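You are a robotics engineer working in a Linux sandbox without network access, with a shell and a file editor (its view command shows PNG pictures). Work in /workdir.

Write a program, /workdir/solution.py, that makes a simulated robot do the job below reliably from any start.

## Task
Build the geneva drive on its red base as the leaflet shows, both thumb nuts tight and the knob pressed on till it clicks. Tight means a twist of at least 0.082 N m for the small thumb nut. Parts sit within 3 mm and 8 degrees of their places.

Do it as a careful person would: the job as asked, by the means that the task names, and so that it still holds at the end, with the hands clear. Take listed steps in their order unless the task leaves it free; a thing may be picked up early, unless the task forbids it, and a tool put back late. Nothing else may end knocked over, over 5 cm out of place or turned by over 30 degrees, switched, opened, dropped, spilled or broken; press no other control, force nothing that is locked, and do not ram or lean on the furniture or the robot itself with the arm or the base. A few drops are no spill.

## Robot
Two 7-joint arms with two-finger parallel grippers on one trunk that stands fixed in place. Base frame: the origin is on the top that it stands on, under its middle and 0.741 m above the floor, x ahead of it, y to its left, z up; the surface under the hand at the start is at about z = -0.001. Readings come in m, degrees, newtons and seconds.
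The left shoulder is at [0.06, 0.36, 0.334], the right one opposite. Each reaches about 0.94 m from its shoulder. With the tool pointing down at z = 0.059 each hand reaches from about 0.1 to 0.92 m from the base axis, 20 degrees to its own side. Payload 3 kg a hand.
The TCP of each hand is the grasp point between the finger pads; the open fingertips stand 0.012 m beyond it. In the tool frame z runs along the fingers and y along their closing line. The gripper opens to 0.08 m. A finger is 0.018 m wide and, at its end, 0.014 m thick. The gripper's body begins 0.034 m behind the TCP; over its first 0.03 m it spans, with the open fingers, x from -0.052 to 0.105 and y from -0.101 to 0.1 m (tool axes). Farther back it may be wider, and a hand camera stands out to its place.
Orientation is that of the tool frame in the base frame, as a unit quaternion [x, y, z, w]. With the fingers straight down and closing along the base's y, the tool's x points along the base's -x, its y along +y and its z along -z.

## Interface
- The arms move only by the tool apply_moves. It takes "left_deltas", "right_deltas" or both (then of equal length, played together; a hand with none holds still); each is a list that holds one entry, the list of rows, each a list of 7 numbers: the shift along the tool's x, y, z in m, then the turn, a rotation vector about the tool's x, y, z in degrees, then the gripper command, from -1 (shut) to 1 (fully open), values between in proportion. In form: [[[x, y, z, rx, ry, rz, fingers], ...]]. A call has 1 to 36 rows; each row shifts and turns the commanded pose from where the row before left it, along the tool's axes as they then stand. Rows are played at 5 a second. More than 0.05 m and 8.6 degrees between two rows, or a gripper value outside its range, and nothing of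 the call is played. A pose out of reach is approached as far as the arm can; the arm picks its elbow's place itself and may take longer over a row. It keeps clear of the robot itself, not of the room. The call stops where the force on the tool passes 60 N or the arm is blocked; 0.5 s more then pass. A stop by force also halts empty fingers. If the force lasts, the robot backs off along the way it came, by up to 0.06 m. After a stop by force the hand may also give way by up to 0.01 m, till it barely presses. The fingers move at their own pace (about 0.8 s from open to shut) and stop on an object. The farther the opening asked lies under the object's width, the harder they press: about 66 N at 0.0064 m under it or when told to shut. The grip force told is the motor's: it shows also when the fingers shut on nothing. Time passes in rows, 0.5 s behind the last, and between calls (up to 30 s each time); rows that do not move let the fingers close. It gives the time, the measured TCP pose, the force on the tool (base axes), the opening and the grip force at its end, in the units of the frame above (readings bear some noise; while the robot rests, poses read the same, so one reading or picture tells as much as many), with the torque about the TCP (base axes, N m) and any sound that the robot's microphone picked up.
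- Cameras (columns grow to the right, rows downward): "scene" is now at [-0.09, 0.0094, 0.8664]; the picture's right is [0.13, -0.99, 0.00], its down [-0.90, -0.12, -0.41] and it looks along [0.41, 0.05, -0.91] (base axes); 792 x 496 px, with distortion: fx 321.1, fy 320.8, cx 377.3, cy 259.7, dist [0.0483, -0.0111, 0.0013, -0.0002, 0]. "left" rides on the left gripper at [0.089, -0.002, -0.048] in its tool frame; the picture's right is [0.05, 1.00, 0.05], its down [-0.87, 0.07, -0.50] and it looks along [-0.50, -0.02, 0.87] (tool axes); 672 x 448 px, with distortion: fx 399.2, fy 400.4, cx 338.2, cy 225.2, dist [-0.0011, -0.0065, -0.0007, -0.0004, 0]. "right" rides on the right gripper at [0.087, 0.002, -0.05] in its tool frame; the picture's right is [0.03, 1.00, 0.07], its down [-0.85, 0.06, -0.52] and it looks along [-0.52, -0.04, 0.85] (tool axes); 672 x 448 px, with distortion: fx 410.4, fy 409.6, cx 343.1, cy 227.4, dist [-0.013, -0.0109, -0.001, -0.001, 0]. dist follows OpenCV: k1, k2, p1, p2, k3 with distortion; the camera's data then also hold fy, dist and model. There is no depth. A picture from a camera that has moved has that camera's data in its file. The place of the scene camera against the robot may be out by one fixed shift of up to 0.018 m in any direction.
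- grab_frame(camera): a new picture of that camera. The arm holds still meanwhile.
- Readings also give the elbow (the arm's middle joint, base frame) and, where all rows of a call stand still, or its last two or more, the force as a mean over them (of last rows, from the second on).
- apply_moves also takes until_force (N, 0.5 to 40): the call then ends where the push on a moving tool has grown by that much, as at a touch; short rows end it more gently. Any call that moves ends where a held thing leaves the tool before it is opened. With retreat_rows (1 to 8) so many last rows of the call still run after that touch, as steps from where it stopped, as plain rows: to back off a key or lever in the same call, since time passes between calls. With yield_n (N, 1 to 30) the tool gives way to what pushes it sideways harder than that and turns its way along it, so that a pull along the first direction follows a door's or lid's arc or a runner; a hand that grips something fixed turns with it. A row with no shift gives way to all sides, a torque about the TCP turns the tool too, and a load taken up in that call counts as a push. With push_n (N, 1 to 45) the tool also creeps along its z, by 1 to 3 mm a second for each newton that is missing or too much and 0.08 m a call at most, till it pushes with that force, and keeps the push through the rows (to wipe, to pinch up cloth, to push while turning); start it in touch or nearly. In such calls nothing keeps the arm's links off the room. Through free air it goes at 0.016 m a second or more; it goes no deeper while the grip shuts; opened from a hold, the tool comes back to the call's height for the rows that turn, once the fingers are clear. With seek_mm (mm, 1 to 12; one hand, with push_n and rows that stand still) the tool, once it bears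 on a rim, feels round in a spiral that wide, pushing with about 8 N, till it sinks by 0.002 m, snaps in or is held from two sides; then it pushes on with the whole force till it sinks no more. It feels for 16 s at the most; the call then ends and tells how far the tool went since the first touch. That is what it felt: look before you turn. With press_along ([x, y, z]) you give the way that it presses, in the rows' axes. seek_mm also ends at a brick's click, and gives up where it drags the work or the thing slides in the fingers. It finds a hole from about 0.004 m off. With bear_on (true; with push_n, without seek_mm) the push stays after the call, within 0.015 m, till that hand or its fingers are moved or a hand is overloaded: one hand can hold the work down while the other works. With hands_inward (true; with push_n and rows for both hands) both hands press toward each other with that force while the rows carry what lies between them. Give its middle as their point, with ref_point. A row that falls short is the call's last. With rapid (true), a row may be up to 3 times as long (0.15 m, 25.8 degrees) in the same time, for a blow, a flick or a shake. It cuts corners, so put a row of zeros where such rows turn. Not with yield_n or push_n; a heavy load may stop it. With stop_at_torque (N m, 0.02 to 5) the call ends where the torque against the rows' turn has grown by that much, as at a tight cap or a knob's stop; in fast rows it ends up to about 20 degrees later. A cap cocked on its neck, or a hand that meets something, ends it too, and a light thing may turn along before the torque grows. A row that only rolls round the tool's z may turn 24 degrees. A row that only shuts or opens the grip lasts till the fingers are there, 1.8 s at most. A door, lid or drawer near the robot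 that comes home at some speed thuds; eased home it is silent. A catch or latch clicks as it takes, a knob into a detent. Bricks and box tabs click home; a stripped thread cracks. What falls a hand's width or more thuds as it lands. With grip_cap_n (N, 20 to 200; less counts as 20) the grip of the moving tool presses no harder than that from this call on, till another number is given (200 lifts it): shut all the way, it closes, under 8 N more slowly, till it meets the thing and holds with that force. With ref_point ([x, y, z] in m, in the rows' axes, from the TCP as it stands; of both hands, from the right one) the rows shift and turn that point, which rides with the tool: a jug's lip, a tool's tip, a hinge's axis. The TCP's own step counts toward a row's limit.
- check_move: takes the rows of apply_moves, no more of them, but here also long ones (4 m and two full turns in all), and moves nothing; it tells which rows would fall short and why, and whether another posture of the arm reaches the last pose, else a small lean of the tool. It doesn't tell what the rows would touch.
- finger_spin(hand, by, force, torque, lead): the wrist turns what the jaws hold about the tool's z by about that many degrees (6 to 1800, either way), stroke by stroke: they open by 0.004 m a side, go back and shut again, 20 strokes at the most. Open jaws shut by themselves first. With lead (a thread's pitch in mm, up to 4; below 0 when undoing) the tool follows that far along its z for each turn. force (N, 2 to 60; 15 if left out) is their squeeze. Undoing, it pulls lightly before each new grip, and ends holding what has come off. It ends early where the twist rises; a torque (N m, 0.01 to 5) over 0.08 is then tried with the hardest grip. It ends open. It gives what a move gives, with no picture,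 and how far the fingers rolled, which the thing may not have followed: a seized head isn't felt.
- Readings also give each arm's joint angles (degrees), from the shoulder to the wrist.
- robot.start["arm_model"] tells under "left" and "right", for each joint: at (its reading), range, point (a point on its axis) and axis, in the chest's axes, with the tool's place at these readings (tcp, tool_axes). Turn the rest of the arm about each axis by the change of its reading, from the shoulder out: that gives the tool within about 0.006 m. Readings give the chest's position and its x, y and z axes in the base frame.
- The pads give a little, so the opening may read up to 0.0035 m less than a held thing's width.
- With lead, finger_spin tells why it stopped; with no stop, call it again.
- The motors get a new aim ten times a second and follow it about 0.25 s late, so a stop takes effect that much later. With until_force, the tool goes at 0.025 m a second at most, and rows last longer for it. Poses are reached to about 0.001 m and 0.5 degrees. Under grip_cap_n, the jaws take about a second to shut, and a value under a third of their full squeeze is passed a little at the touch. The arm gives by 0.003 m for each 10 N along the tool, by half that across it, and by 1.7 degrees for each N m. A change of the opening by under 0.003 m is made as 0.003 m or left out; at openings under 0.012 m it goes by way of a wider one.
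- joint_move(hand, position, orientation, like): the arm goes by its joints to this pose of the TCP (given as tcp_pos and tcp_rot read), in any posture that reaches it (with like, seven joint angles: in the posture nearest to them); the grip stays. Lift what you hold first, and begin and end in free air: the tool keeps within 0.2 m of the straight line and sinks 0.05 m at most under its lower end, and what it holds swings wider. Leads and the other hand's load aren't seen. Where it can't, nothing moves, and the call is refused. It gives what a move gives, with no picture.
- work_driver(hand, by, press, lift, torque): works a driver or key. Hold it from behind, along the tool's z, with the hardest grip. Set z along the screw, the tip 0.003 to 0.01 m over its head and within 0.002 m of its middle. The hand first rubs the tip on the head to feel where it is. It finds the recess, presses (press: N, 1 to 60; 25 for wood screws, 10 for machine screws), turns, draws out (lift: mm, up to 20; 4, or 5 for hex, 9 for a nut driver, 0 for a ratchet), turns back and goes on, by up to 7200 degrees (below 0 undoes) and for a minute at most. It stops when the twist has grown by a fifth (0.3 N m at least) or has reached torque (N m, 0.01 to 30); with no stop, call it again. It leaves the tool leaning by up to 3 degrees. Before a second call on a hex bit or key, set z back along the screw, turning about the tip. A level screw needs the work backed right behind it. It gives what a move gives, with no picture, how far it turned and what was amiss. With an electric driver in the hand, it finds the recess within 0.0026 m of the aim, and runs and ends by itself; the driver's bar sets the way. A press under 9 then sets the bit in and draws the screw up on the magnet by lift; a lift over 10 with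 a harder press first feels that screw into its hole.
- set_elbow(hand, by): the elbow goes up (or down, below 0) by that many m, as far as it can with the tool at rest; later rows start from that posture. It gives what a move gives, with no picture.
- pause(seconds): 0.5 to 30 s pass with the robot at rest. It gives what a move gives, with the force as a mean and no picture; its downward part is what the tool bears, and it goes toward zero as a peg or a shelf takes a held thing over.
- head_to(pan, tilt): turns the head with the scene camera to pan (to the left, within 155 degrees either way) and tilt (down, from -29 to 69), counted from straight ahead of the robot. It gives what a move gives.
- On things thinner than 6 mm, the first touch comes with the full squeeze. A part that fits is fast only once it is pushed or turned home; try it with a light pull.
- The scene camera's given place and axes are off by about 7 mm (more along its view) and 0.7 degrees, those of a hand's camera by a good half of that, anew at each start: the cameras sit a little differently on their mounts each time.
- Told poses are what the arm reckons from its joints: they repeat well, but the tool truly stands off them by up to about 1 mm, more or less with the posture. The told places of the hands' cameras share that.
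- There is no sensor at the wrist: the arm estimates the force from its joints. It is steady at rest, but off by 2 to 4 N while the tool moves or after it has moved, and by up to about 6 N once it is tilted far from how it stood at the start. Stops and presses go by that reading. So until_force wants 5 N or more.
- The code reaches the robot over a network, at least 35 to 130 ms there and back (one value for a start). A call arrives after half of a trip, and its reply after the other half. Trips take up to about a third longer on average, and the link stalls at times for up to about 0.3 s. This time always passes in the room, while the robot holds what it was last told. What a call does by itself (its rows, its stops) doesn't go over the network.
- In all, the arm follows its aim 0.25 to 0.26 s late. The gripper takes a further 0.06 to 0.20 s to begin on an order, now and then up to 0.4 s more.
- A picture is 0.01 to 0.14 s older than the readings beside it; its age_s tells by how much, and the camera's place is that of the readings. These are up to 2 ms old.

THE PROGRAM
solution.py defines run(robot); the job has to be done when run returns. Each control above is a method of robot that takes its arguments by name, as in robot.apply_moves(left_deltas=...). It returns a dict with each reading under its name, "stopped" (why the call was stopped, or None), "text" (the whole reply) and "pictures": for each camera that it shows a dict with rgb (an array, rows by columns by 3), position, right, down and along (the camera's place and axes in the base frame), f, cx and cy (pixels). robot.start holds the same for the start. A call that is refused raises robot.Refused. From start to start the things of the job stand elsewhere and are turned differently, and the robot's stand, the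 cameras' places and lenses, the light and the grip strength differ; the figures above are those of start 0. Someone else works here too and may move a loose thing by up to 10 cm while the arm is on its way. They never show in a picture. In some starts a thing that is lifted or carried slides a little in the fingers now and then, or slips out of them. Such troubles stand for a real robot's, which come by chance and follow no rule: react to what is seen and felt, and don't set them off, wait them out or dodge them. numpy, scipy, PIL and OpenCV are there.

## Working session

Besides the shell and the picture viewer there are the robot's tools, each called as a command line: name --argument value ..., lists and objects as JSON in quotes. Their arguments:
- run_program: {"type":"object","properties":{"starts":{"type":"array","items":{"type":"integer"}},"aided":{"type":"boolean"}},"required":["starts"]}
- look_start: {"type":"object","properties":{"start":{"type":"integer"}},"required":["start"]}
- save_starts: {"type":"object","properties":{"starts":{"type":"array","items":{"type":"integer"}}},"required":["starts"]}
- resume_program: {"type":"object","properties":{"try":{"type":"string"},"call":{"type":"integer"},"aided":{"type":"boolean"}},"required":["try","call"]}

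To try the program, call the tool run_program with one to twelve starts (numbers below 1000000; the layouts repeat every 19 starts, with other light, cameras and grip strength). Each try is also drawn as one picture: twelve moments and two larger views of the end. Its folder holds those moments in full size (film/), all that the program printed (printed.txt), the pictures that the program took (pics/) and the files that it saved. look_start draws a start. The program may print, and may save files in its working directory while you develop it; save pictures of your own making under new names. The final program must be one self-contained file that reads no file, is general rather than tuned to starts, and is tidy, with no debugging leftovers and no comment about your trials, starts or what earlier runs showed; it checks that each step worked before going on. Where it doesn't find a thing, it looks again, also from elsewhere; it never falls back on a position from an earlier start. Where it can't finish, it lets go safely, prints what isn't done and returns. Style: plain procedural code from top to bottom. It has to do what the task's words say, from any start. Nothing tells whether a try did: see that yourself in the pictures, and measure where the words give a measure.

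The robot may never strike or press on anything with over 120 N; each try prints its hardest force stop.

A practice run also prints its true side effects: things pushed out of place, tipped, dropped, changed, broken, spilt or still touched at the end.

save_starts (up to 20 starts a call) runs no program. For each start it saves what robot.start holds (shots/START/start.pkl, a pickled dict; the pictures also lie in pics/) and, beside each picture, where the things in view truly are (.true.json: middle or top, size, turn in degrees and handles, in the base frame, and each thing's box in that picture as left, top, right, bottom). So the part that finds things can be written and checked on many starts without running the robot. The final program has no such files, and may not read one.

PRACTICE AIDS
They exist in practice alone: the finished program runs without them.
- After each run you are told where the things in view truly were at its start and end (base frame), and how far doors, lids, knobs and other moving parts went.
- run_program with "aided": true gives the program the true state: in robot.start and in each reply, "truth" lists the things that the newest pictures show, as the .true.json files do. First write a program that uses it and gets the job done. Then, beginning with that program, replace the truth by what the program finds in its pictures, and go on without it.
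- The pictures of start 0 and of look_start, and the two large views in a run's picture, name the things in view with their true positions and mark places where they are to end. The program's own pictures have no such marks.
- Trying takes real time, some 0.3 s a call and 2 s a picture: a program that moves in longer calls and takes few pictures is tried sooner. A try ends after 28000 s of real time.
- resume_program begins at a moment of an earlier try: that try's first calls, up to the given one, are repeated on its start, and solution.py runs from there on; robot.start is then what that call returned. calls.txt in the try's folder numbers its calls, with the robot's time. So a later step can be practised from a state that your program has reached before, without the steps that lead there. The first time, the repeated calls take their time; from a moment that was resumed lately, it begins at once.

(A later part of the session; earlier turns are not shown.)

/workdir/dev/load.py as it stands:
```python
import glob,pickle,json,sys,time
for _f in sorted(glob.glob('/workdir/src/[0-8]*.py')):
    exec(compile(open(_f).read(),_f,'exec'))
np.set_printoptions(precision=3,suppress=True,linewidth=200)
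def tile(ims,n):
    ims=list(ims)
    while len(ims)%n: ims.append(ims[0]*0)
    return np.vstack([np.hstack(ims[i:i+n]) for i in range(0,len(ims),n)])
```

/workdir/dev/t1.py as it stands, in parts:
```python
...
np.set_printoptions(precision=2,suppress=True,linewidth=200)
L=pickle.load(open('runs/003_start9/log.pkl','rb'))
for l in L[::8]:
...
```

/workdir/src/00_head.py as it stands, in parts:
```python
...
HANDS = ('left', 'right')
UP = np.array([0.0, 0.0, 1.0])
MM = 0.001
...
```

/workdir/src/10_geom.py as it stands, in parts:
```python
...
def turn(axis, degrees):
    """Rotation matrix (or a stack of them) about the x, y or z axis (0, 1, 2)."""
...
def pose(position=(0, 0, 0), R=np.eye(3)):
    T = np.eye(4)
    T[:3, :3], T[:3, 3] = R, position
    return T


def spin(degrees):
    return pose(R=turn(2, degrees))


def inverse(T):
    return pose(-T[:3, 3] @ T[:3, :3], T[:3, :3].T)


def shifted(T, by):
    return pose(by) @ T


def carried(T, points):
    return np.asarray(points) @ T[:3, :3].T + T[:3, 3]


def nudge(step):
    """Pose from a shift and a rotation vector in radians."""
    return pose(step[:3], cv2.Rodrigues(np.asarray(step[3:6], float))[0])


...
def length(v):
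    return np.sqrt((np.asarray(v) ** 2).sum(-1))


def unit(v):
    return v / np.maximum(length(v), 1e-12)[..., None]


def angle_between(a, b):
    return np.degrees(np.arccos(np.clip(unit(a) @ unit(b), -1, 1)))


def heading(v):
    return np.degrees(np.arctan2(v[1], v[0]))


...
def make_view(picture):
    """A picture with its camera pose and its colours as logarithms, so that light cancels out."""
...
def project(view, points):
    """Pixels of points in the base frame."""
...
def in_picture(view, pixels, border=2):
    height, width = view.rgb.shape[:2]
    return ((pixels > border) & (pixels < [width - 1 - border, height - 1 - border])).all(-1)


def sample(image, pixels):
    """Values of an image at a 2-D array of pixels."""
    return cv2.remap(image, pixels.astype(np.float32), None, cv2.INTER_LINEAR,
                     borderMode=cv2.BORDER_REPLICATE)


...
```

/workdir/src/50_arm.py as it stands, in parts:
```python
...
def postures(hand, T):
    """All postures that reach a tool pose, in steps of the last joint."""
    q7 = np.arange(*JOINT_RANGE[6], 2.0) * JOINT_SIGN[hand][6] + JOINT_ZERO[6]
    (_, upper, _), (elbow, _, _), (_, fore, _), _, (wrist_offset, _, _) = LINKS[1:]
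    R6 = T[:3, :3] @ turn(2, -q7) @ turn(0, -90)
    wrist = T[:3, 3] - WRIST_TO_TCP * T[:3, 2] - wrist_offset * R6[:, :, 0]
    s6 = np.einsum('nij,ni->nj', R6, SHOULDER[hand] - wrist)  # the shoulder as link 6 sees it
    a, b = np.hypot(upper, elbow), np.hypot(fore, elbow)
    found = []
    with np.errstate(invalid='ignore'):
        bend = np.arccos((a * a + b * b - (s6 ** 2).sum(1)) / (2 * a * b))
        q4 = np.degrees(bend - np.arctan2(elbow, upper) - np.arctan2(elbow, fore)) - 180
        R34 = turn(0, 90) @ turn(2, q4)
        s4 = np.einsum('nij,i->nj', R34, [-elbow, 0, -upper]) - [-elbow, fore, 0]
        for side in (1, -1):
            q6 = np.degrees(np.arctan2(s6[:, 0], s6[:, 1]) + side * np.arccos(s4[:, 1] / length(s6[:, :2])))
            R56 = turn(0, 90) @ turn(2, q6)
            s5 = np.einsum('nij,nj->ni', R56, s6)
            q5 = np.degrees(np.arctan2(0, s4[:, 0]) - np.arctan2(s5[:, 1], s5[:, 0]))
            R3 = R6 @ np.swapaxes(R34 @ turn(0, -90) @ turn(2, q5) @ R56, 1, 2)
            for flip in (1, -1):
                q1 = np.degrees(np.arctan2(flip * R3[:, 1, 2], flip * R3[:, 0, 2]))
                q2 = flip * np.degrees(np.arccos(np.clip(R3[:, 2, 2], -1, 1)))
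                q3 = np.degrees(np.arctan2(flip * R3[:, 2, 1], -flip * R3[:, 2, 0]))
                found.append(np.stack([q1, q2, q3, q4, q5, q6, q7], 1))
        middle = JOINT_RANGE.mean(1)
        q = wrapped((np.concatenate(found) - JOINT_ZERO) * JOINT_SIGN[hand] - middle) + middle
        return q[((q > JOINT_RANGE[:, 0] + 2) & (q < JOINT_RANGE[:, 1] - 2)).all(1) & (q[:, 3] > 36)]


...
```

View /workdir/dev/a.png

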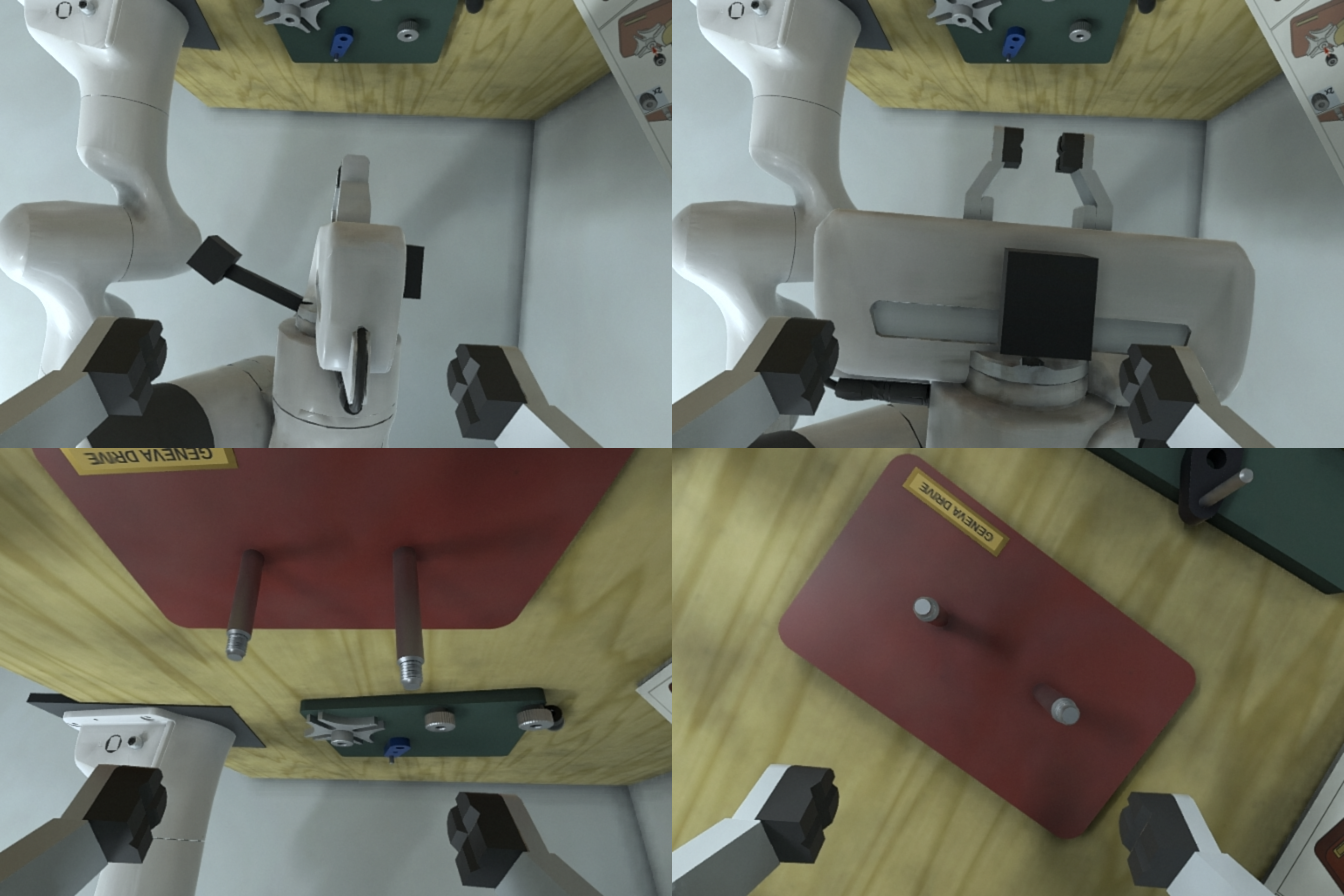

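```bash
cd /workdir; cat > src/20_shapes.py <<'EOF'
# ---------------------------------------------------------------- shapes of the things
# Drawings are in millimetres at the nominal size; the true size is measured at each start.

def arc(x, y, radius, start=0, end=360):
    angles = np.radians(np.linspace(start, end, int(abs(end - start) / 7.5) + 2))
    points = np.c_[x + radius * np.cos(angles), y + radius * np.sin(angles)]
    return points[:-1] if end - start == 360 else points


def band_round(*circles):
    """Outline of a band stretched round circles, each (x, y, radius)."""
    return cv2.convexHull(np.float32(np.concatenate([arc(*circle) for circle in circles])))[:, 0].astype(float)


def plate(outline, low, high):
    """A solid as a stack of rings of corner points."""
    return np.array([np.c_[outline, np.full(len(outline), z)] for z in (low, high)])


def turned(x, y, *profile):
    """A round solid from (radius, height) pairs, from the bottom up."""
    return np.array([plate(arc(x, y, radius), z, z)[0] for radius, z in profile])


def edges_of(rings, spacing, hollow):
    """Rows of point, direction, the two faces' normals, length and sharpness along a solid's edges."""
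    onward = np.roll(rings, -1, 1)
    sides = unit(np.cross(onward[:-1] - rings[:-1], rings[1:] - rings[:-1])) * (-1 if hollow else 1)
    faces = np.concatenate([0 * sides[:1] - UP, sides, 0 * sides[:1] + UP])
    rows = []
    for group in ((rings, onward, faces[:-1], faces[1:]), (rings[:-1], rings[1:], np.roll(sides, 1, 1), sides)):
        start, end, one, other = (array.reshape(-1, 3) for array in group)
        reach = np.cumsum(length(end - start))
        marks = np.arange(spacing / 2, reach[-1], spacing)
        i = np.searchsorted(reach, marks)
        direction = unit(end - start)[i]
        rows.append(np.c_[end[i] - direction * (reach[i] - marks)[:, None], direction, one[i], other[i],
                          (one[i] * other[i]).sum(1) < 0.75])
    return np.concatenate(rows)


def make_shape(solids, holes, scale, spacing=1.5):
    """Edges, surface points and a map of the lowest and highest z of solids with holes."""
    edges = np.concatenate([edges_of(rings, spacing, False) for rings in solids]
                           + [edges_of(rings, spacing, True) for rings in holes])
    corners = np.concatenate([rings.reshape(-1, 3) for rings in solids])
    cell, origin = 0.5, corners.min(0)[:2] - 2
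    size = np.ceil((corners.max(0)[:2] + 2 - origin) / cell).astype(int)
    low, high = np.full(size, np.inf), np.full(size, -np.inf)

    def within(ring):
        outline = np.int32(np.round((ring[:, :2] - origin)[:, ::-1] / cell * 16))
        return cv2.fillPoly(np.zeros(size, np.uint8), [outline], 1, shift=4) > 0

    for ring in (ring for rings in solids for ring in rings):
        cells = within(ring)
        low[cells], high[cells] = np.minimum(low[cells], ring[0, 2]), np.maximum(high[cells], ring[0, 2])
    for rings in holes:
        cells = within(rings[0])
        high[cells & (high <= rings[-1, 0, 2])] = rings[0, 0, 2]
        low[cells & (low >= rings[0, 0, 2])] = rings[-1, 0, 2]
    k = scale * MM
    return SimpleNamespace(
        points=edges[:, :3] * k, directions=edges[:, 3:6], faces=edges[:, 6:12].reshape(-1, 2, 3),
        sharp=edges[:, 12] > 0, spacing=spacing * k, corners=corners * k, low=low * k, high=high * k,
        origin=origin * k, cell=cell * k, middle=(corners.min(0) + corners.max(0)) / 2 * k)


def inside(shape, points):
    cells = np.clip(np.rint((points[..., :2] - shape.origin) / shape.cell).astype(int), 0, np.array(shape.low.shape) - 1)
    cells = cells[..., 0], cells[..., 1]
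    return (points[..., 2] > shape.low[cells]) & (points[..., 2] < shape.high[cells])


def hidden_by(shape, points, eye):
    """Which points (in the shape's frame) the shape hides from an eye."""
    steps = np.cumsum(np.linspace(0.5, 3.5, 36))[:, None] * MM
    return inside(shape, points[:, None] + unit(eye - points)[:, None] * steps).any(1)


def seen_edges(shape, T, view):
    """Indices of the edge points that show as lines in a view."""
    eye = carried(inverse(T), view.pose[:3, 3])
    facing = np.einsum('nij,nj->ni', shape.faces, eye - shape.points) > 0
    index = np.flatnonzero((facing[:, 0] != facing[:, 1]) | (facing[:, 0] & shape.sharp))
    lift = unit((shape.faces[index] * (0.6 + 0.4 * facing[index, :, None])).sum(1)) * 0.9 * MM
    return index[~hidden_by(shape, shape.points[index] + lift, eye)]
EOF
cat > src/30_fit.py <<'EOF'
# ---------------------------------------------------------------- fitting shapes to pictures

def drawn_edges(shape, T, view, index):
    """Pixels of edge points, the unit normals there and the pixel length that each stands for."""
    points = carried(T, shape.points[index])
    pixels = project(view, points)
    along = project(view, points + shape.directions[index] @ T[:3, :3].T * shape.spacing) - pixels
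    return pixels, unit(along[:, ::-1] * [1, -1]), length(along)


def slopes_of(view):
    """Change of the three colours per pixel, to the right and downward."""
    if not hasattr(view, 'slopes'):
        mix = np.float32([[0.33, 0.34, 0.33], [1.2, -1.2, 0], [0.4, 0.4, -0.8]])
        smooth = cv2.GaussianBlur(view.rgb, (0, 0), 0.8) @ mix.T
        view.slopes = [cv2.Sobel(smooth, -1, 1 - k, k, scale=1 / 8) for k in (0, 1)]
        view.brightness = cv2.blur(smooth[..., 0], (7, 7))
        view.grain = max(0.25, float(np.median(length(view.slopes[0][::4, ::4]))))
    return view.slopes


def nearest_lines(view, pixels, normals, reach):
    """How far along each normal the likeliest line in the picture lies, and how clear it is (0 to 1)."""
    step = 0.5 if reach < 5 else 1.0
    offsets = np.arange(-np.ceil(reach / step) - 1, np.ceil(reach / step) + 2) * step
    spots = pixels[:, None] + normals[:, None] * offsets[:, None]
    du, dv = (sample(slope, spots) for slope in slopes_of(view))
    nu, nv = np.float32(normals.T[:, :, None, None])
    across, along = length(du * nu + dv * nv), length(du * nv - dv * nu)[:, 1:-1]
    before, here, after = across[:, :-2], across[:, 1:-1], across[:, 2:]
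    faint = 1.5 * view.grain + 0.015 * sample(view.brightness, pixels[:, None])
    clear = here ** 2 / (here ** 2 + faint ** 2 + 6 * along ** 2) * ((here >= before) & (here > after))
    rank = clear * (here / faint) ** 0.25 * np.exp(-(offsets[1:-1] / reach) ** 2)
    best = np.arange(len(pixels)), rank.argmax(1)
    fine = (after[best] - before[best]) / np.maximum(2 * (2 * here[best] - before[best] - after[best]), 1e-6)
    return offsets[1:-1][best[1]] + np.clip(fine, -0.5, 0.5) * step, clear[best]


def matches(shape, T, view, reach):
    """Edge points of a shape at T, each with the line in the view that it should lie on."""
    index = seen_edges(shape, T, view)
    pixels, normals, spans = drawn_edges(shape, T, view, index)
    keep = in_picture(view, pixels, 3) & ~behind_fingers(view, carried(T, shape.points[index]))
    if not keep.any():
        keep[:1], spans = True, 0 * spans
    offsets, clear = nearest_lines(view, pixels[keep], normals[keep], reach)
    return SimpleNamespace(points=shape.points[index[keep]], normals=normals[keep], offsets=offsets, clear=clear,
                           targets=pixels[keep] + normals[keep] * offsets[:, None], spans=spans[keep])


def behind_fingers(view, points):
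    """Which points the fingers of the camera's own hand hide."""
    points = carried(inverse(view.tool), points)
    toward = carried(inverse(view.tool), view.pose[:3, 3]) - points
    share = (np.linspace(-0.0105, 0.0105, 6) - points[:, :1]) / np.maximum(toward[:, :1], 1e-6)
    y, z = (points[:, k:k + 1] + share * toward[:, k:k + 1] for k in (1, 2))
    out = np.abs(y) - view.gap / 2
    return ((share > -0.03) & (z < 0.0135) & (out > -0.001 + np.clip(-z - 0.01, 0, 0.012))
            & (out < 0.016 + np.clip(-z - 0.005, 0, 0.013))).any(1)


def misses(found, T, view):
    return ((project(view, carried(T, found.points)) - found.targets) * found.normals).sum(1)


def adjust(shape, views, place, spreads, reaches):
    """Finds the numbers for which place(numbers, view) lays the shape's edges on the views' lines.

    The numbers start at zero and are expected to stay within about their spreads.
    """
    spreads = np.asarray(spreads, float)
    numbers = np.zeros(len(spreads))
    for reach in reaches:
        found = [matches(shape, place(numbers, view), view, reach) for view in views]

        def errors(values):
            return np.concatenate([misses(f, place(values, view), view) for f, view in zip(found, views)])

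        error = errors(numbers)
        slope = np.stack([(errors(numbers + step) - error) / 1e-5 for step in np.eye(len(spreads)) * 1e-5], 1)
        trust = np.concatenate([f.clear ** 2 * f.spans / 10 for f in found])
        change = np.zeros(len(spreads))
        for width in (0.6, 0.4, 0.3):
            weight = trust / (1 + ((error + slope @ change) / (width * reach)) ** 2) ** 2 / (0.3 * reach) ** 2
            change = -np.linalg.solve(slope.T * weight @ slope + np.diag(spreads ** -2),
                                      slope.T @ (weight * error) + numbers / spreads ** 2)
        numbers = numbers + change
    return numbers


def support(shape, T, view):
    """Pixel length of the shape's edges that lie on lines of the view, and of all that should show."""
    found = matches(shape, T, view, 2)
    return np.array([(found.spans * found.clear * np.exp(-(found.offsets / 1.3) ** 2)).sum(), found.spans.sum()])


def refine(shape, T, views, spreads=(0.01,) * 3 + (0.3,) * 3, reaches=(6, 4, 3, 2, 2)):
    """The pose near T that fits the views best. Spreads are along and about the shape's own axes."""
    def place(numbers, _=None):
        return T @ pose(shape.middle) @ nudge(numbers) @ pose(-shape.middle)

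    return place(adjust(shape, views, place, spreads, reaches))
EOF
cat >> dev/load.py <<'EOF'
def log_view(l):
    v=make_view(l['pic']); v.hand=l['hand']; v.tag=l['tag']; v.truth=l.get('truth')
    if l['hand']!='scene':
        if 'tool' in l: v.tool=l['tool']; v.gap=l['gap']; v.pose=l['pose']
        else:
            r=l['r'];h=l['hand']; v.tool=pose(r[h+'_tcp_pos'],Rotation.from_quat(r[h+'_tcp_rot']).as_matrix()); v.gap=r[h+'_finger_gap']
    return v
def draw(view,items,centre=None,half=100,size=400,gain=1.3):
    c=np.array(view.rgb.shape[1::-1])/2 if centre is None else project(view,np.asarray(centre))
    k=size/(2*half); M=np.array([[k,0,size/2-k*c[0]],[0,k,size/2-k*c[1]]])
    im=cv2.warpAffine(np.clip(view.rgb[:,:,::-1]*gain,0,255).astype(np.uint8),M,(size,size),flags=cv2.INTER_CUBIC)
    for shape,T in items:
        f=matches(shape,T,view,2)
        px=project(view,carried(T,f.points))@M[:,:2].T+M[:,2]
        for p,g in zip(px,f.clear*np.exp(-(f.offsets/1.3)**2)):
            cv2.circle(im,tuple(np.int32(p*16)),14,(0,255,0) if g>0.4 else (0,0,255),-1,cv2.LINE_AA,4)
    return im
EOF
cat > dev/t4.py <<'EOF'
exec(open('/workdir/dev/load.py').read())
L=pickle.load(open('runs/006_start9/log.pkl','rb'))
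V=[log_view(l) for l in L if l['tag'].startswith('model base')]
def rr(a,b,r): return band_round(*[(x*(a-r),y*(b-r),r) for x in(-1,1) for y in(-1,1)])
sh=make_shape([plate(rr(100,60,10),0,12)],[],1.07,3)
T0=pose([0.288,-0.01,-0.002],turn(2,180))
ims=[];out={}
for h in HANDS:
    vs=[v for v in V if v.hand==h]
    def place(n,v):
        v.pose=v.told@nudge(n[5:]); return shifted(T0,n[:3])@spin(np.degrees(n[3]))@np.diag([1+n[4]]*3+[1])
    t=time.time()
    n=adjust(sh,vs,place,[.01,.01,.01,.1,.03,.005,.005,.005,.01,.01,.01],(25,20,15,10,6,4,3,2,2))
    print(h,n*1000,time.time()-t)
    for v in vs:
        T=place(n,v); s=support(sh,T,v)
        def pl(m,v): return shifted(T,m[:3])
        print(v.tag,s[0]/s[1],adjust(sh,[v],pl,[.002]*3,(3,2,2))*1000)
        ims.append(draw(v,[(sh,T)],None,300))
    out[h]=nudge(n[5:])
pickle.dump(out,open('dev/cal9.pkl','wb'))
cv2.imwrite('dev/a.png',tile(ims[::2],4))
EOF
python3 dev/t4.py
```

```text
left [ 0.243  0.546  2.207  0.656  2.273  0.218  4.066  2.453 -0.59  -3.827 -6.337] 0.4349799156188965
model base|-90|-20 0.7421654785005426 [-0.035 -0.268  0.102]
model base|-90|20 0.8847689644293588 [ 0.188 -0.093 -0.06 ]
model base|0|35 0.835721153662683 [0.201 0.22  0.011]
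model base|0|0 0.7206244500152333 [-0.102  0.079 -0.124]
model base|90|20 0.8305731330894797 [-0.343  0.028 -0.027]
model base|90|-20 0.7876972451738384 [-0.151  0.029  0.037]
model base|180|0 0.8424765171415166 [-0.207 -0.134  0.199]
model base|180|-25 0.6598735549675316 [-0.189 -0.021  0.059]
model base|135|-35 0.8144795809070968 [ 0.076 -0.004  0.199]
model base|90|0 0.8408122869250276 [ 0.192  0.082 -0.02 ]
model base|40|-30 0.8722987941290106 [0.087 0.064 0.056]
model base|0|30 0.8459955742258679 [ 0.245 -0.107  0.123]
right [ 0.08   0.147  2.05  -1.477  1.612  2.387 -1.45   0.695 -1.715 -1.458 -4.407] 0.41956210136413574
model base|-90|20 0.8836055497249589 [ 0.033 -0.039 -0.007]
model base|0|35 0.8692910486873138 [-0.034  0.122  0.072]
model base|0|0 0.7692693593411537 [ 0.059 -0.247 -0.005]
model base|90|20 0.8553145303407247 [0.018 0.024 0.153]
model base|90|-20 0.76024051652471 [-0.058  0.003 -0.1  ]
model base|180|0 0.7868795743009764 [0.017 0.138 0.163]
model base|180|-25 0.6068541635884581 [0.08  0.096 0.41 ]
model base|135|-35 0.8485430272864604 [0.512 0.072 0.012]
model base|90|0 0.8538690280555007 [-0.042  0.009  0.008]
model base|40|-30 0.7494683073753542 [-0.066  0.071 -0.043]
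model base|0|30 0.8700280359836053 [-0.049 -0.002  0.071]
model base|-45|-35 0.8645604232752542 [-0.505  0.078 -0.16 ]
```

View /workdir/dev/a.png

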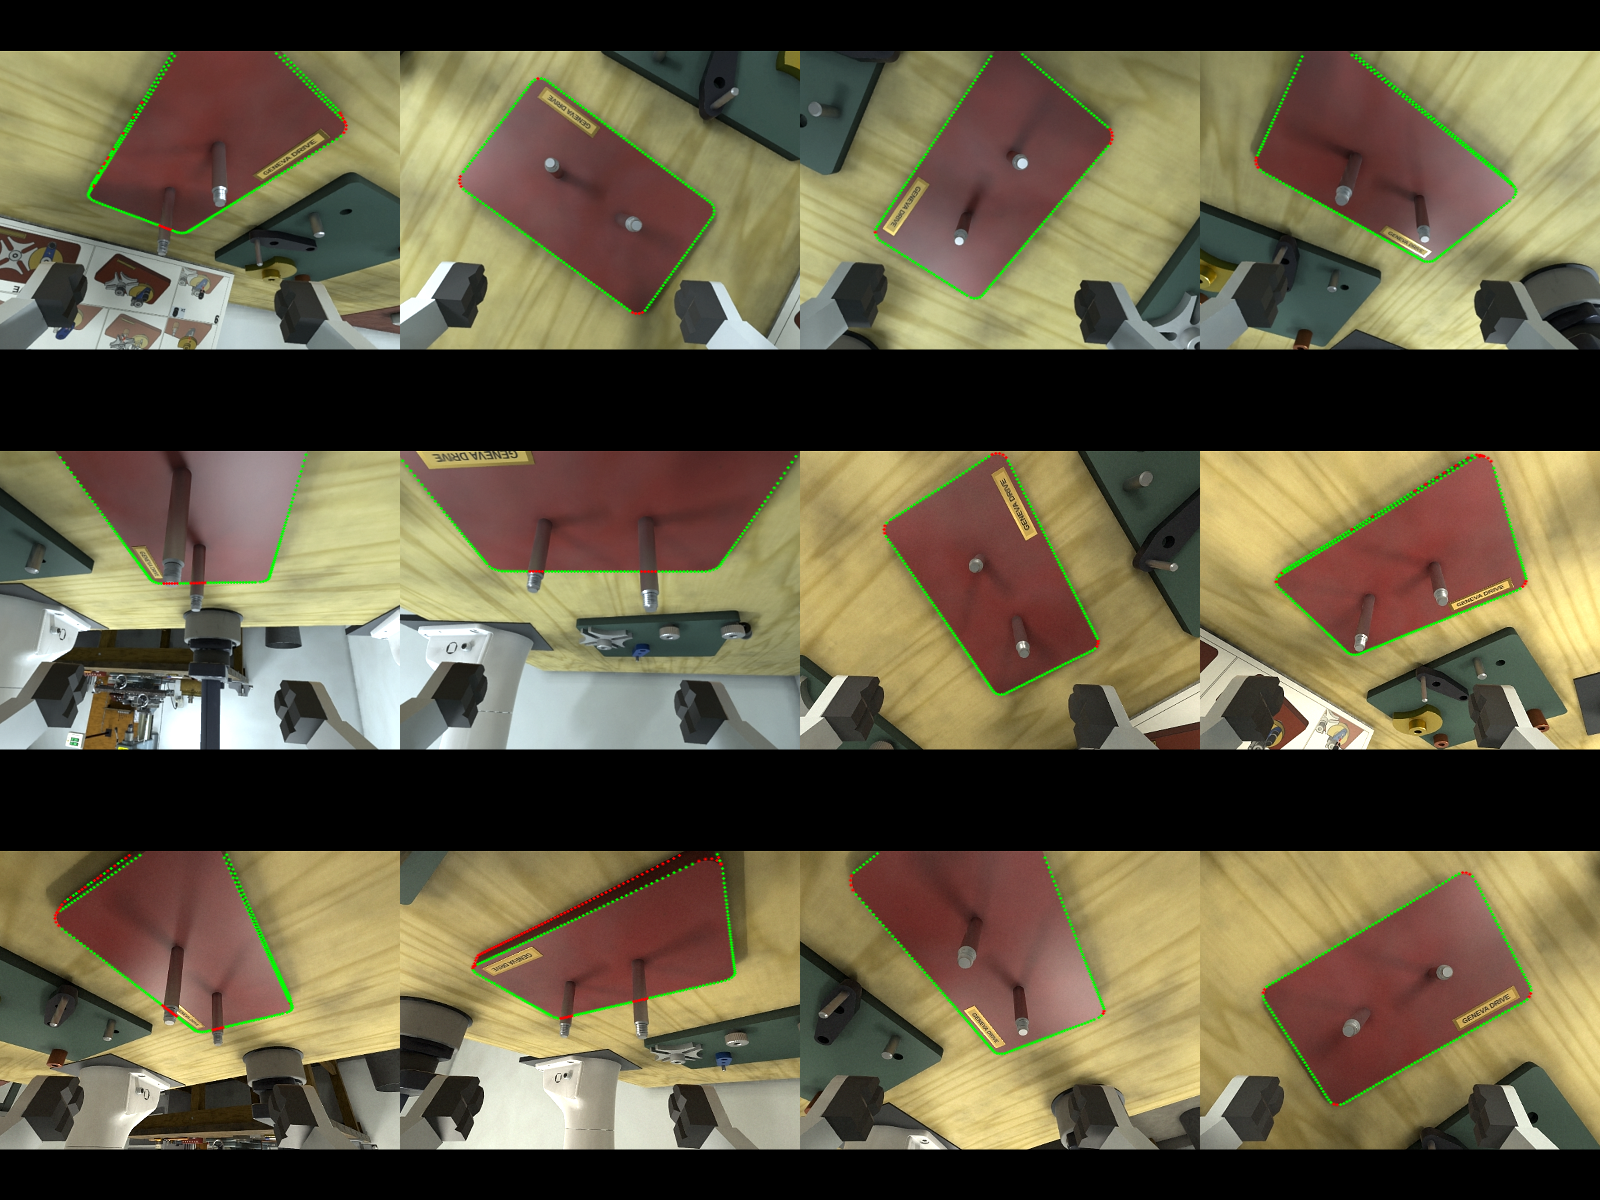

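```bash
cd /workdir; cat > dev/data9.py <<'EOF'
exec(open('/workdir/dev/load.py').read())
cal=pickle.load(open('dev/cal9.pkl','rb'))
V=[log_view(l) for r in ('006_start9','003_start9') for l in pickle.load(open(f'runs/{r}/log.pkl','rb')) if l['hand']!='scene']
for v in V: v.pose=v.told@cal[v.hand]
TR={t['name']:t for t in json.load(open('shots/9/pics/000_scene.true.json'))['things']}
SC=1.072
def views_of(c,maxd=0.2,n=14):
    c=np.array(c)
    a=[v for v in V if length(v.pose[:3,3]-c)<maxd and in_picture(v,project(v,c),70) and not behind_fingers(v,c[None])[0]]
    a.sort(key=lambda v:length(v.pose[:3,3]-c)); return a[:n]
def ortho(v,T,half=50,res=0.125,plane=(0,1),off=0):
    g=np.arange(-half,half,res)
    A,B=np.meshgrid(g,-g); P=np.full(A.shape+(3,),float(off)); P[...,plane[0]]=A; P[...,plane[1]]=B
    im=sample(v.rgb,project(v,carried(T,P*MM*SC)))
    im=(255*(im/im.max())**0.7).astype(np.uint8)[:,:,::-1].copy()
    st=10 if half>30 else 5
    for k in range(-(half//st)*st,half,st):
        p=int((k+half)/res); im[p,::6]=255; im[::6,p]=255
        cv2.putText(im,str(k),(p+2,12),0,0.4,(0,255,255)); cv2.putText(im,str(-k),(2,p-2),0,0.4,(0,255,255))
    return im
EOF
cat > dev/t5.py <<'EOF'
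exec(open('/workdir/dev/data9.py').read())
ims=[]
for n,z in (('drive arm',10),('lock cam',10),('star wheel',8),('blue crank',10)):
    t=TR[n]; T=pose(t['centre'][:2]+[0.011],turn(2,t['yaw']))
    v=max(views_of(t['centre']),key=lambda v:unit(v.pose[:3,3]-t['centre'])[2])
    ims.append(ortho(v,T,48,0.125,off=z))
cv2.imwrite('dev/a.png',tile(ims,2))
ims=[]
for n in ('small thumb nut','drive pin','tall collar'):
    t=TR[n]; v=min(views_of(t['centre'],0.26,30),key=lambda v:unit(v.pose[:3,3]-t['centre'])[2])
    T=pose(t['centre'][:2]+[0.011],turn(2,heading(v.pose[:3,3]-t['centre'])+90))@pose([0,0,0.01*SC])
    print(unit(v.pose[:3,3]-t['centre'])); ims.append(ortho(v,T,20,0.1,(0,2)))
t=TR['crank knob']; v=max(views_of(t['centre']),key=lambda v:unit(v.pose[:3,3]-t['centre'])[2])
ims.append(ortho(v,pose(t['centre'],turn(2,30)),20,0.1))
T=pose([0.2882,-0.0096,-0.002],turn(2,180))
v=[v for v in V if v.tag=='model base|40|-30'][0]
ims.append(ortho(v,T@pose([-0.04*SC,0,0.07*SC]),20,0.1,(0,2)))
ims.append(ortho(v,T@pose([0.03*SC,0,0.06*SC]),20,0.1,(0,2)))
v=[v for v in V if v.tag=='model base|0|30'][0]
ims.append(ortho(v,T@pose([0.06*SC,-0.04*SC,0]),40,0.2,off=14.5))
ims.append(ortho(v,T,60,0.3,off=14))
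cv2.imwrite('dev/b.png',tile(ims,4))
EOF
python3 dev/t5.py
```

```text
[ 0.072 -0.958  0.278]
[0.935 0.215 0.284]
[0.852 0.447 0.274]
```

View /workdir/dev/a.png

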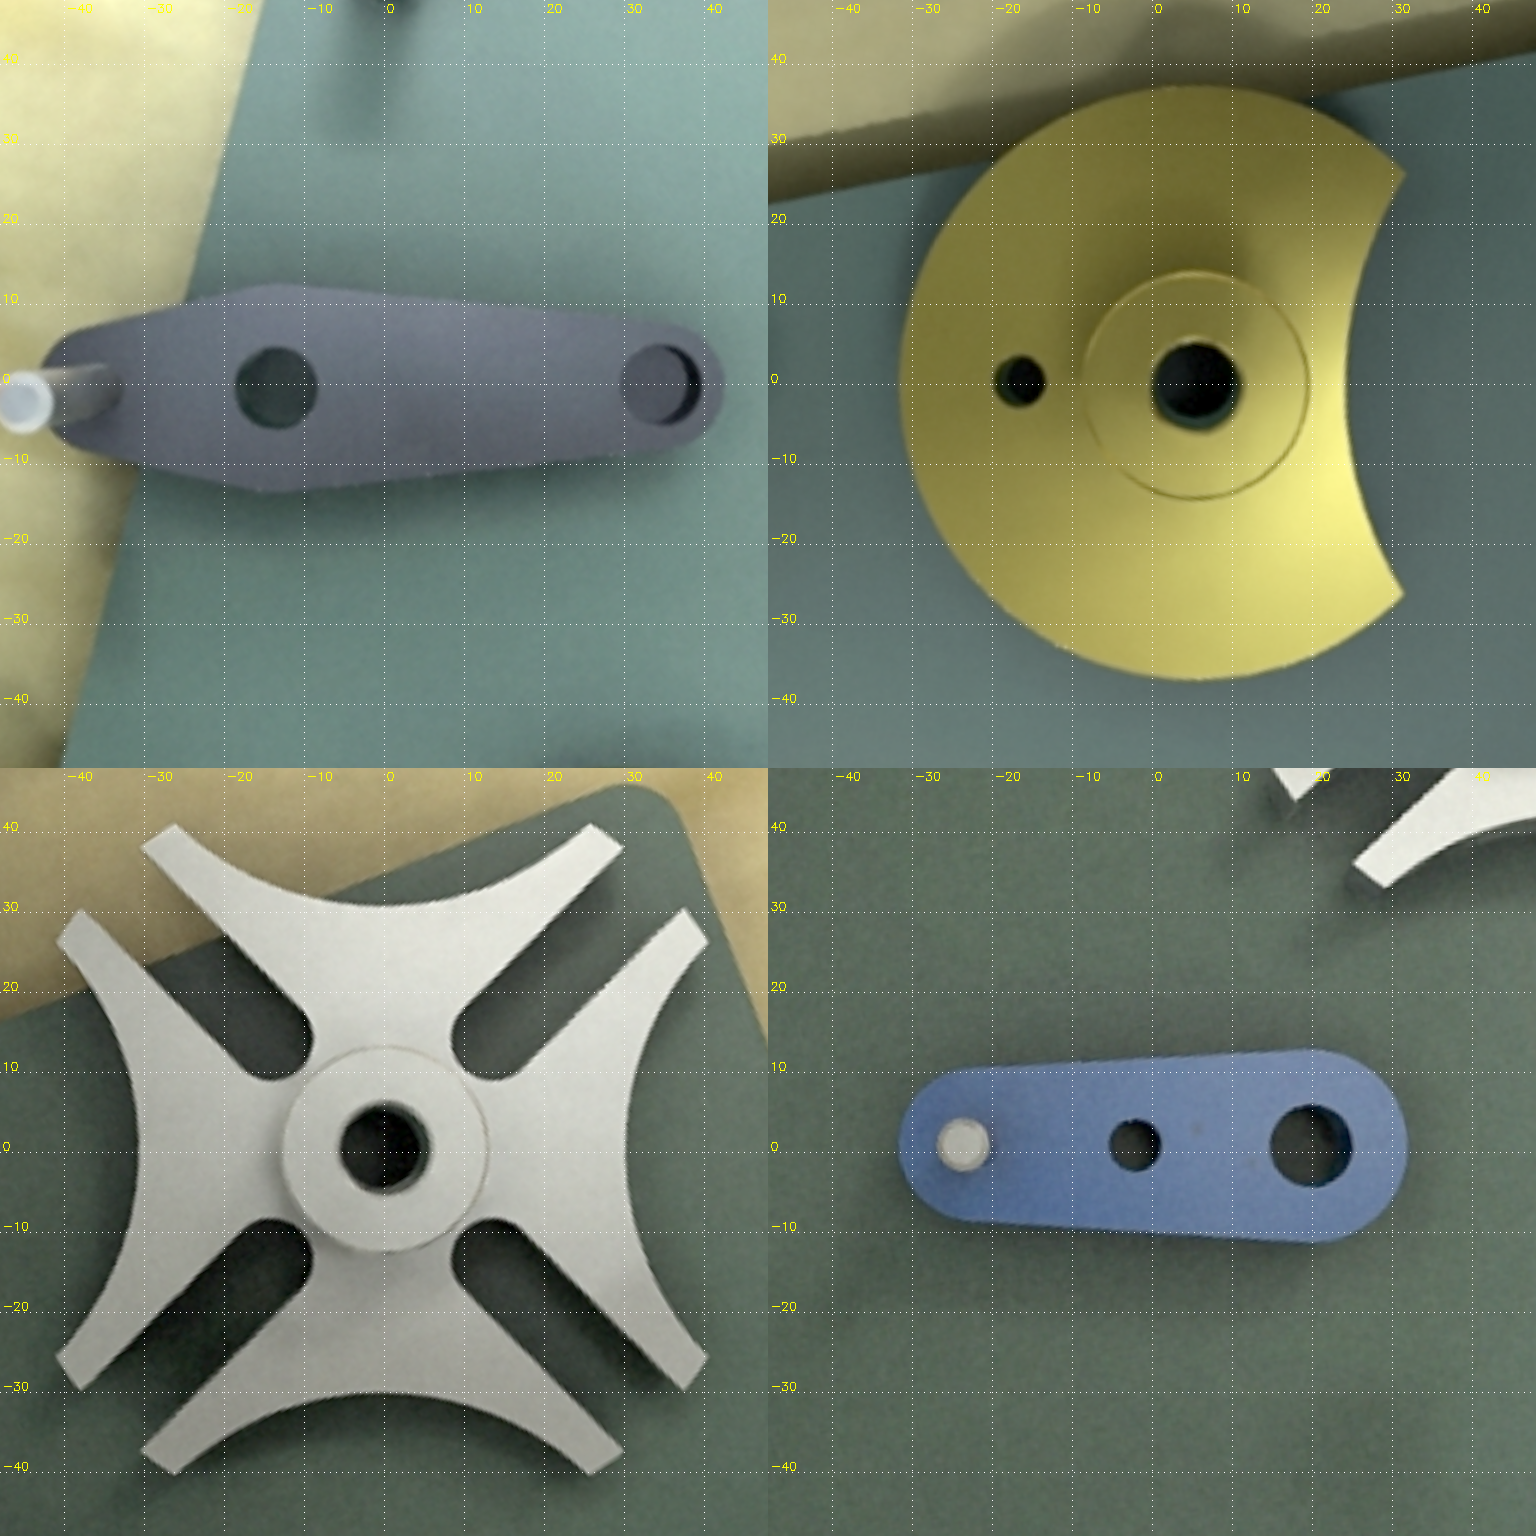

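View /workdir/dev/b.png

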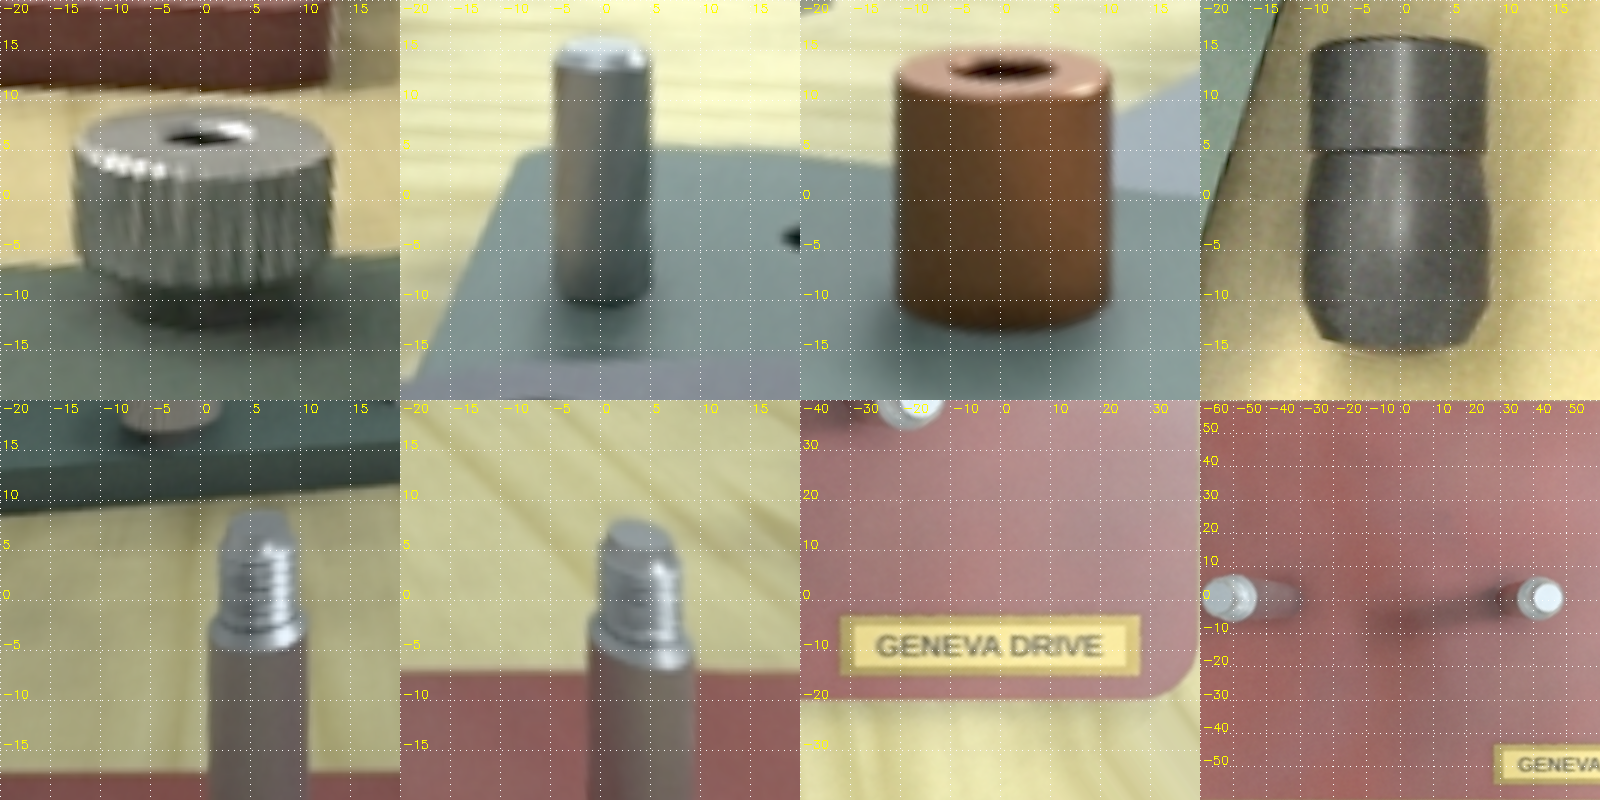

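```bash
cd /workdir; cat > dev/t6.py <<'EOF'
exec(open('/workdir/dev/data9.py').read())
def rr(a,b,r): return band_round(*[(x*(a-r),y*(b-r),r) for x in(-1,1) for y in(-1,1)])
def bore(x,r,lo,hi): return plate(arc(x,0,r),lo,hi)
def meet(R,r,d):
    return np.degrees(np.arccos((R*R+d*d-r*r)/(2*R*d))),np.degrees(np.arccos((r*r+d*d-R*R)/(2*r*d)))
def cam(R,r,d):
    a,b=meet(R,r,d); return np.concatenate([arc(0,0,R,a,360-a),arc(d,0,r,180+b,180-b)[1:-1]])
def star(R,r,w,root):
    a,b=meet(R,r,68); e=np.sqrt(R*R-w*w)
    slot=np.concatenate([[[e,-w]],arc(root,0,w,270,90),[[e,w]]])@turn(2,45)[:2,:2].T
    q=np.concatenate([arc(68,0,r,180+b,180-b),slot])
    return np.concatenate([q@turn(2,k)[:2,:2].T for k in(0,90,180,270)])
def post(x,top,sh,p): return turned(x,0,(p['r'],14),(p['r'],sh-p['ch']),(p['rt'],sh),(p['rt'],top-p['tap']),(p['tip'],top))
M={
'model base':(dict(th=14,cr=12,x=34,r=5,ch=1,rt=3.9,tap=2.5,tip=2.8,top=77.7,sh=67.5,top2=66.7,sh2=56.5,lx0=28,lx1=88,ly0=-55,ly1=-43,lz=14.5),lambda p:([plate(rr(100,60,p['cr']),14-p['th'],14),post(-p['x'],p['top'],p['sh'],p),post(p['x'],p['top2'],p['sh2'],p),plate(np.array([[p['lx0'],p['ly0']],[p['lx1'],p['ly0']],[p['lx1'],p['ly1']],[p['lx0'],p['ly1']]]),14,p['lz'])],[])),
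'drive arm':(dict(th=10,r0=13,r1=8,r2=8,xs=48,xd=22,rd=3,top=40,ch=0.8,rh=5.2,rs=5.1,fl=3),lambda p:([plate(band_round((0,0,p['r0']),(p['xs'],0,p['r1']),(-p['xd'],0,p['r2'])),0,p['th']),turned(-p['xd'],0,(p['rd'],p['th']),(p['rd'],p['top']-p['ch']),(p['rd']-p['ch'],p['top']))],[bore(0,p['rh'],0,p['th']),bore(p['xs'],p['rs'],p['fl'],p['th'])])),
'lock cam':(dict(th=10,R=37,r=50,d=18.5,rb=13,top=22,rh=5.2,rd=3.2,xd=22),lambda p:([plate(cam(p['R'],p['r'],p['d']+p['r']),0,p['th']),bore(0,p['rb'],p['th'],p['top'])],[bore(0,p['rh'],0,p['top']),bore(-p['xd'],p['rd'],0,p['th'])])),
'star wheel':(dict(th=8,R=48,r=37.5,w=5.4,root=19.5,rb=12,top=20,rh=5.2),lambda p:([plate(star(p['R'],p['r'],p['w'],p['root']),0,p['th']),bore(0,p['rb'],p['th'],p['top'])],[bore(0,p['rh'],0,p['top'])])),
'blue crank':(dict(th=10,r0=12,r1=9.5,xp=42,rp=3,top=20,ch=0.7,rh=5.2,rd=3.2,xd=22),lambda p:([plate(band_round((0,0,p['r0']),(-p['xp'],0,p['r1'])),0,p['th']),turned(-p['xp'],0,(p['rp'],p['th']),(p['rp'],p['top']-p['ch']),(p['rp']-p['ch'],p['top']))],[bore(0,p['rh'],0,p['th']),bore(-p['xd'],p['rd'],0,p['th'])])),
'small thumb nut':(dict(rb=9,hb=4.5,R=13,top=17,ch=0.8,rh=4.3),lambda p:([bore(0,p['rb'],0,p['hb']),turned(0,0,(p['R'],p['hb']),(p['R'],p['top']-p['ch']),(p['R']-p['ch'],p['top']))],[bore(0,p['rh'],0,p['top'])])),
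'drive pin':(dict(r=5,top=25,ch=1),lambda p:([turned(0,0,(p['r']-p['ch'],0),(p['r'],p['ch']),(p['r'],p['top']-p['ch']),(p['r']-p['ch'],p['top']))],[])),
'short collar':(dict(r=12,top=12,rh=5.2),lambda p:([bore(0,p['r'],0,p['top'])],[bore(0,p['rh'],0,p['top'])])),
'tall collar':(dict(r=11,top=23,rh=5.2),lambda p:([bore(0,p['r'],0,p['top'])],[bore(0,p['rh'],0,p['top'])])),
'crank knob':(dict(r0=9,z1=10.5,r1=8.3,z2=17,r2=9.3,z3=25.5,r3=9.5,top=30.4,r4=7,rh=3.1),lambda p:([turned(0,0,(p['r0'],0),(p['r0'],p['z1']-.2),(p['r1'],p['z1']+.2),(p['r2'],p['z2']),(p['r3'],p['z3']),(p['r4'],p['top']))],[bore(0,p['rh'],0,10)])),
'cam board':(dict(th=12,cr=8,a=100,b=110),lambda p:([plate(rr(p['a'],p['b'],p['cr']),0,p['th'])],[])),
}
ims=[]
for n,(p,fn) in M.items():
    t=TR[n]; big=n in('model base','cam board')
    vs=views_of(t['centre'],0.25 if big or n in('crank knob','tall collar') else 0.2,12)
    if 'nut' in n: pass
    mk=lambda p:make_shape(*fn(p),SC,1.5 if big else 0.8)
    sh=mk(p)
    R=turn(2,t['yaw'])
    if n=='crank knob': R=turn(2,30)@turn(0,89)
    T=pose(t['centre'],R)@pose(-sh.middle)
    def sc(sh):
        a=0;b=0
        for v,Tv in zip(vs,Ts):
            f=matches(sh,Tv,v,3); a+=(f.spans*f.clear*np.exp(-(f.offsets/1.2)**2)).sum(); b+=f.spans.sum()
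        return a/b
    for st in (0.5,0.3,0.15,0.08):
        T=refine(sh,T,vs)
        Ts=[refine(sh,T,[v],(0.00003,)*3+(1e-5,)*3,(3,2)) for v in vs]
        best=sc(sh)
        for k in p:
            for sg in (1,-1):
                for it in range(4):
                    q=dict(p); q[k]+=sg*st
                    if k in('ch','tap') and q[k]<0.2 or k=='lz' and q[k]<14.1: break
                    s=sc(mk(q))
                    if s>best: best,p=s,q
                    else: break
        sh=mk(p)
    print(n,len(vs),round(best,2),{k:round(v,2) for k,v in p.items()},'z',round(T[2,3]*1000,2),'tilt',angle_between(T[:3,2],UP).round(1),(carried(T,sh.middle)-t['centre'])*1000,flush=True)
    for v in vs[:6:5]: ims.append(draw(v,[(sh,T)],t['centre'],max(t['size'])*0.6*v.K[0,0]/length(v.pose[:3,3]-t['centre']),320))
cv2.imwrite('dev/a.png',tile(ims,6))
EOF
time python3 dev/t6.py
```

```text
model base 12 0.8 {'th': 14, 'cr': 11.86, 'x': 34.08, 'r': 5, 'ch': 2.8, 'rt': 3.9, 'tap': 2.5, 'tip': 3.02, 'top': 77.78, 'sh': 69.58, 'top2': 66.55, 'sh2': 58.5, 'lx0': 28.3, 'lx1': 88, 'ly0': -55, 'ly1': -43, 'lz': 14.5} z -2.08 tilt 0.1 [ 0.304  0.37  -0.394]
drive arm 12 0.72 {'th': 9.92, 'r0': 13, 'r1': 8, 'r2': 7.92, 'xs': 48, 'xd': 22, 'rd': 3, 'top': 40, 'ch': 1.1, 'rh': 5.13, 'rs': 5.1, 'fl': 2.73} z 11.2 tilt 0.1 [ 0.562 -0.243  0.644]
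lock cam 12 0.75 {'th': 9.92, 'R': 37.15, 'r': 49.21, 'd': 18.5, 'rb': 13.07, 'top': 21.5, 'rh': 5.12, 'rd': 3.2, 'xd': 22} z 11.03 tilt 0.1 [ 0.008 -0.102 -0.438]
star wheel 12 0.78 {'th': 7.92, 'R': 48.35, 'r': 37.65, 'w': 5.33, 'root': 19.63, 'rb': 11.8, 'top': 19.7, 'rh': 5.2} z 11.15 tilt 0.1 [-0.333 -0.222 -0.291]
blue crank 12 0.72 {'th': 10.08, 'r0': 12, 'r1': 9.5, 'xp': 41.92, 'rp': 3, 'top': 20, 'ch': 0.7, 'rh': 5.12, 'rd': 3.28, 'xd': 21.92} z 10.85 tilt 0.2 [-0.67  -0.149 -0.452]
small thumb nut 12 0.53 {'rb': 8.29, 'hb': 6.04, 'R': 12.85, 'top': 17, 'ch': 0.8, 'rh': 5.1} z 10.83 tilt 0.4 [-0.553  0.047 -0.059]
drive pin 12 0.62 {'r': 5, 'top': 25, 'ch': 1.22} z 11.08 tilt 0.3 [-0.42   0.085  0.477]
short collar 12 0.68 {'r': 11.85, 'top': 11.92, 'rh': 5.12} z 10.67 tilt 1.3 [0.375 0.243 0.059]
tall collar 2 0.82 {'r': 10.92, 'top': 22.92, 'rh': 5.2} z 10.84 tilt 0.3 [-0.11   0.061  0.126]
crank knob 12 0.61 {'r0': 8.85, 'z1': 10.5, 'r1': 8.8, 'z2': 16.8, 'r2': 9.3, 'z3': 24.2, 'r3': 9.2, 'top': 28.75, 'r4': 7.35, 'rh': 3.83} z 6.92 tilt 88.2 [-1.08   0.427  0.404]
cam board 12 0.71 {'th': 12, 'cr': 8.3, 'a': 100, 'b': 109.92} z -1.9 tilt 0.1 [-0.333  0.074 -0.466]
real	1m0.639s
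user	0m56.505s
sys	0m2.459s
```

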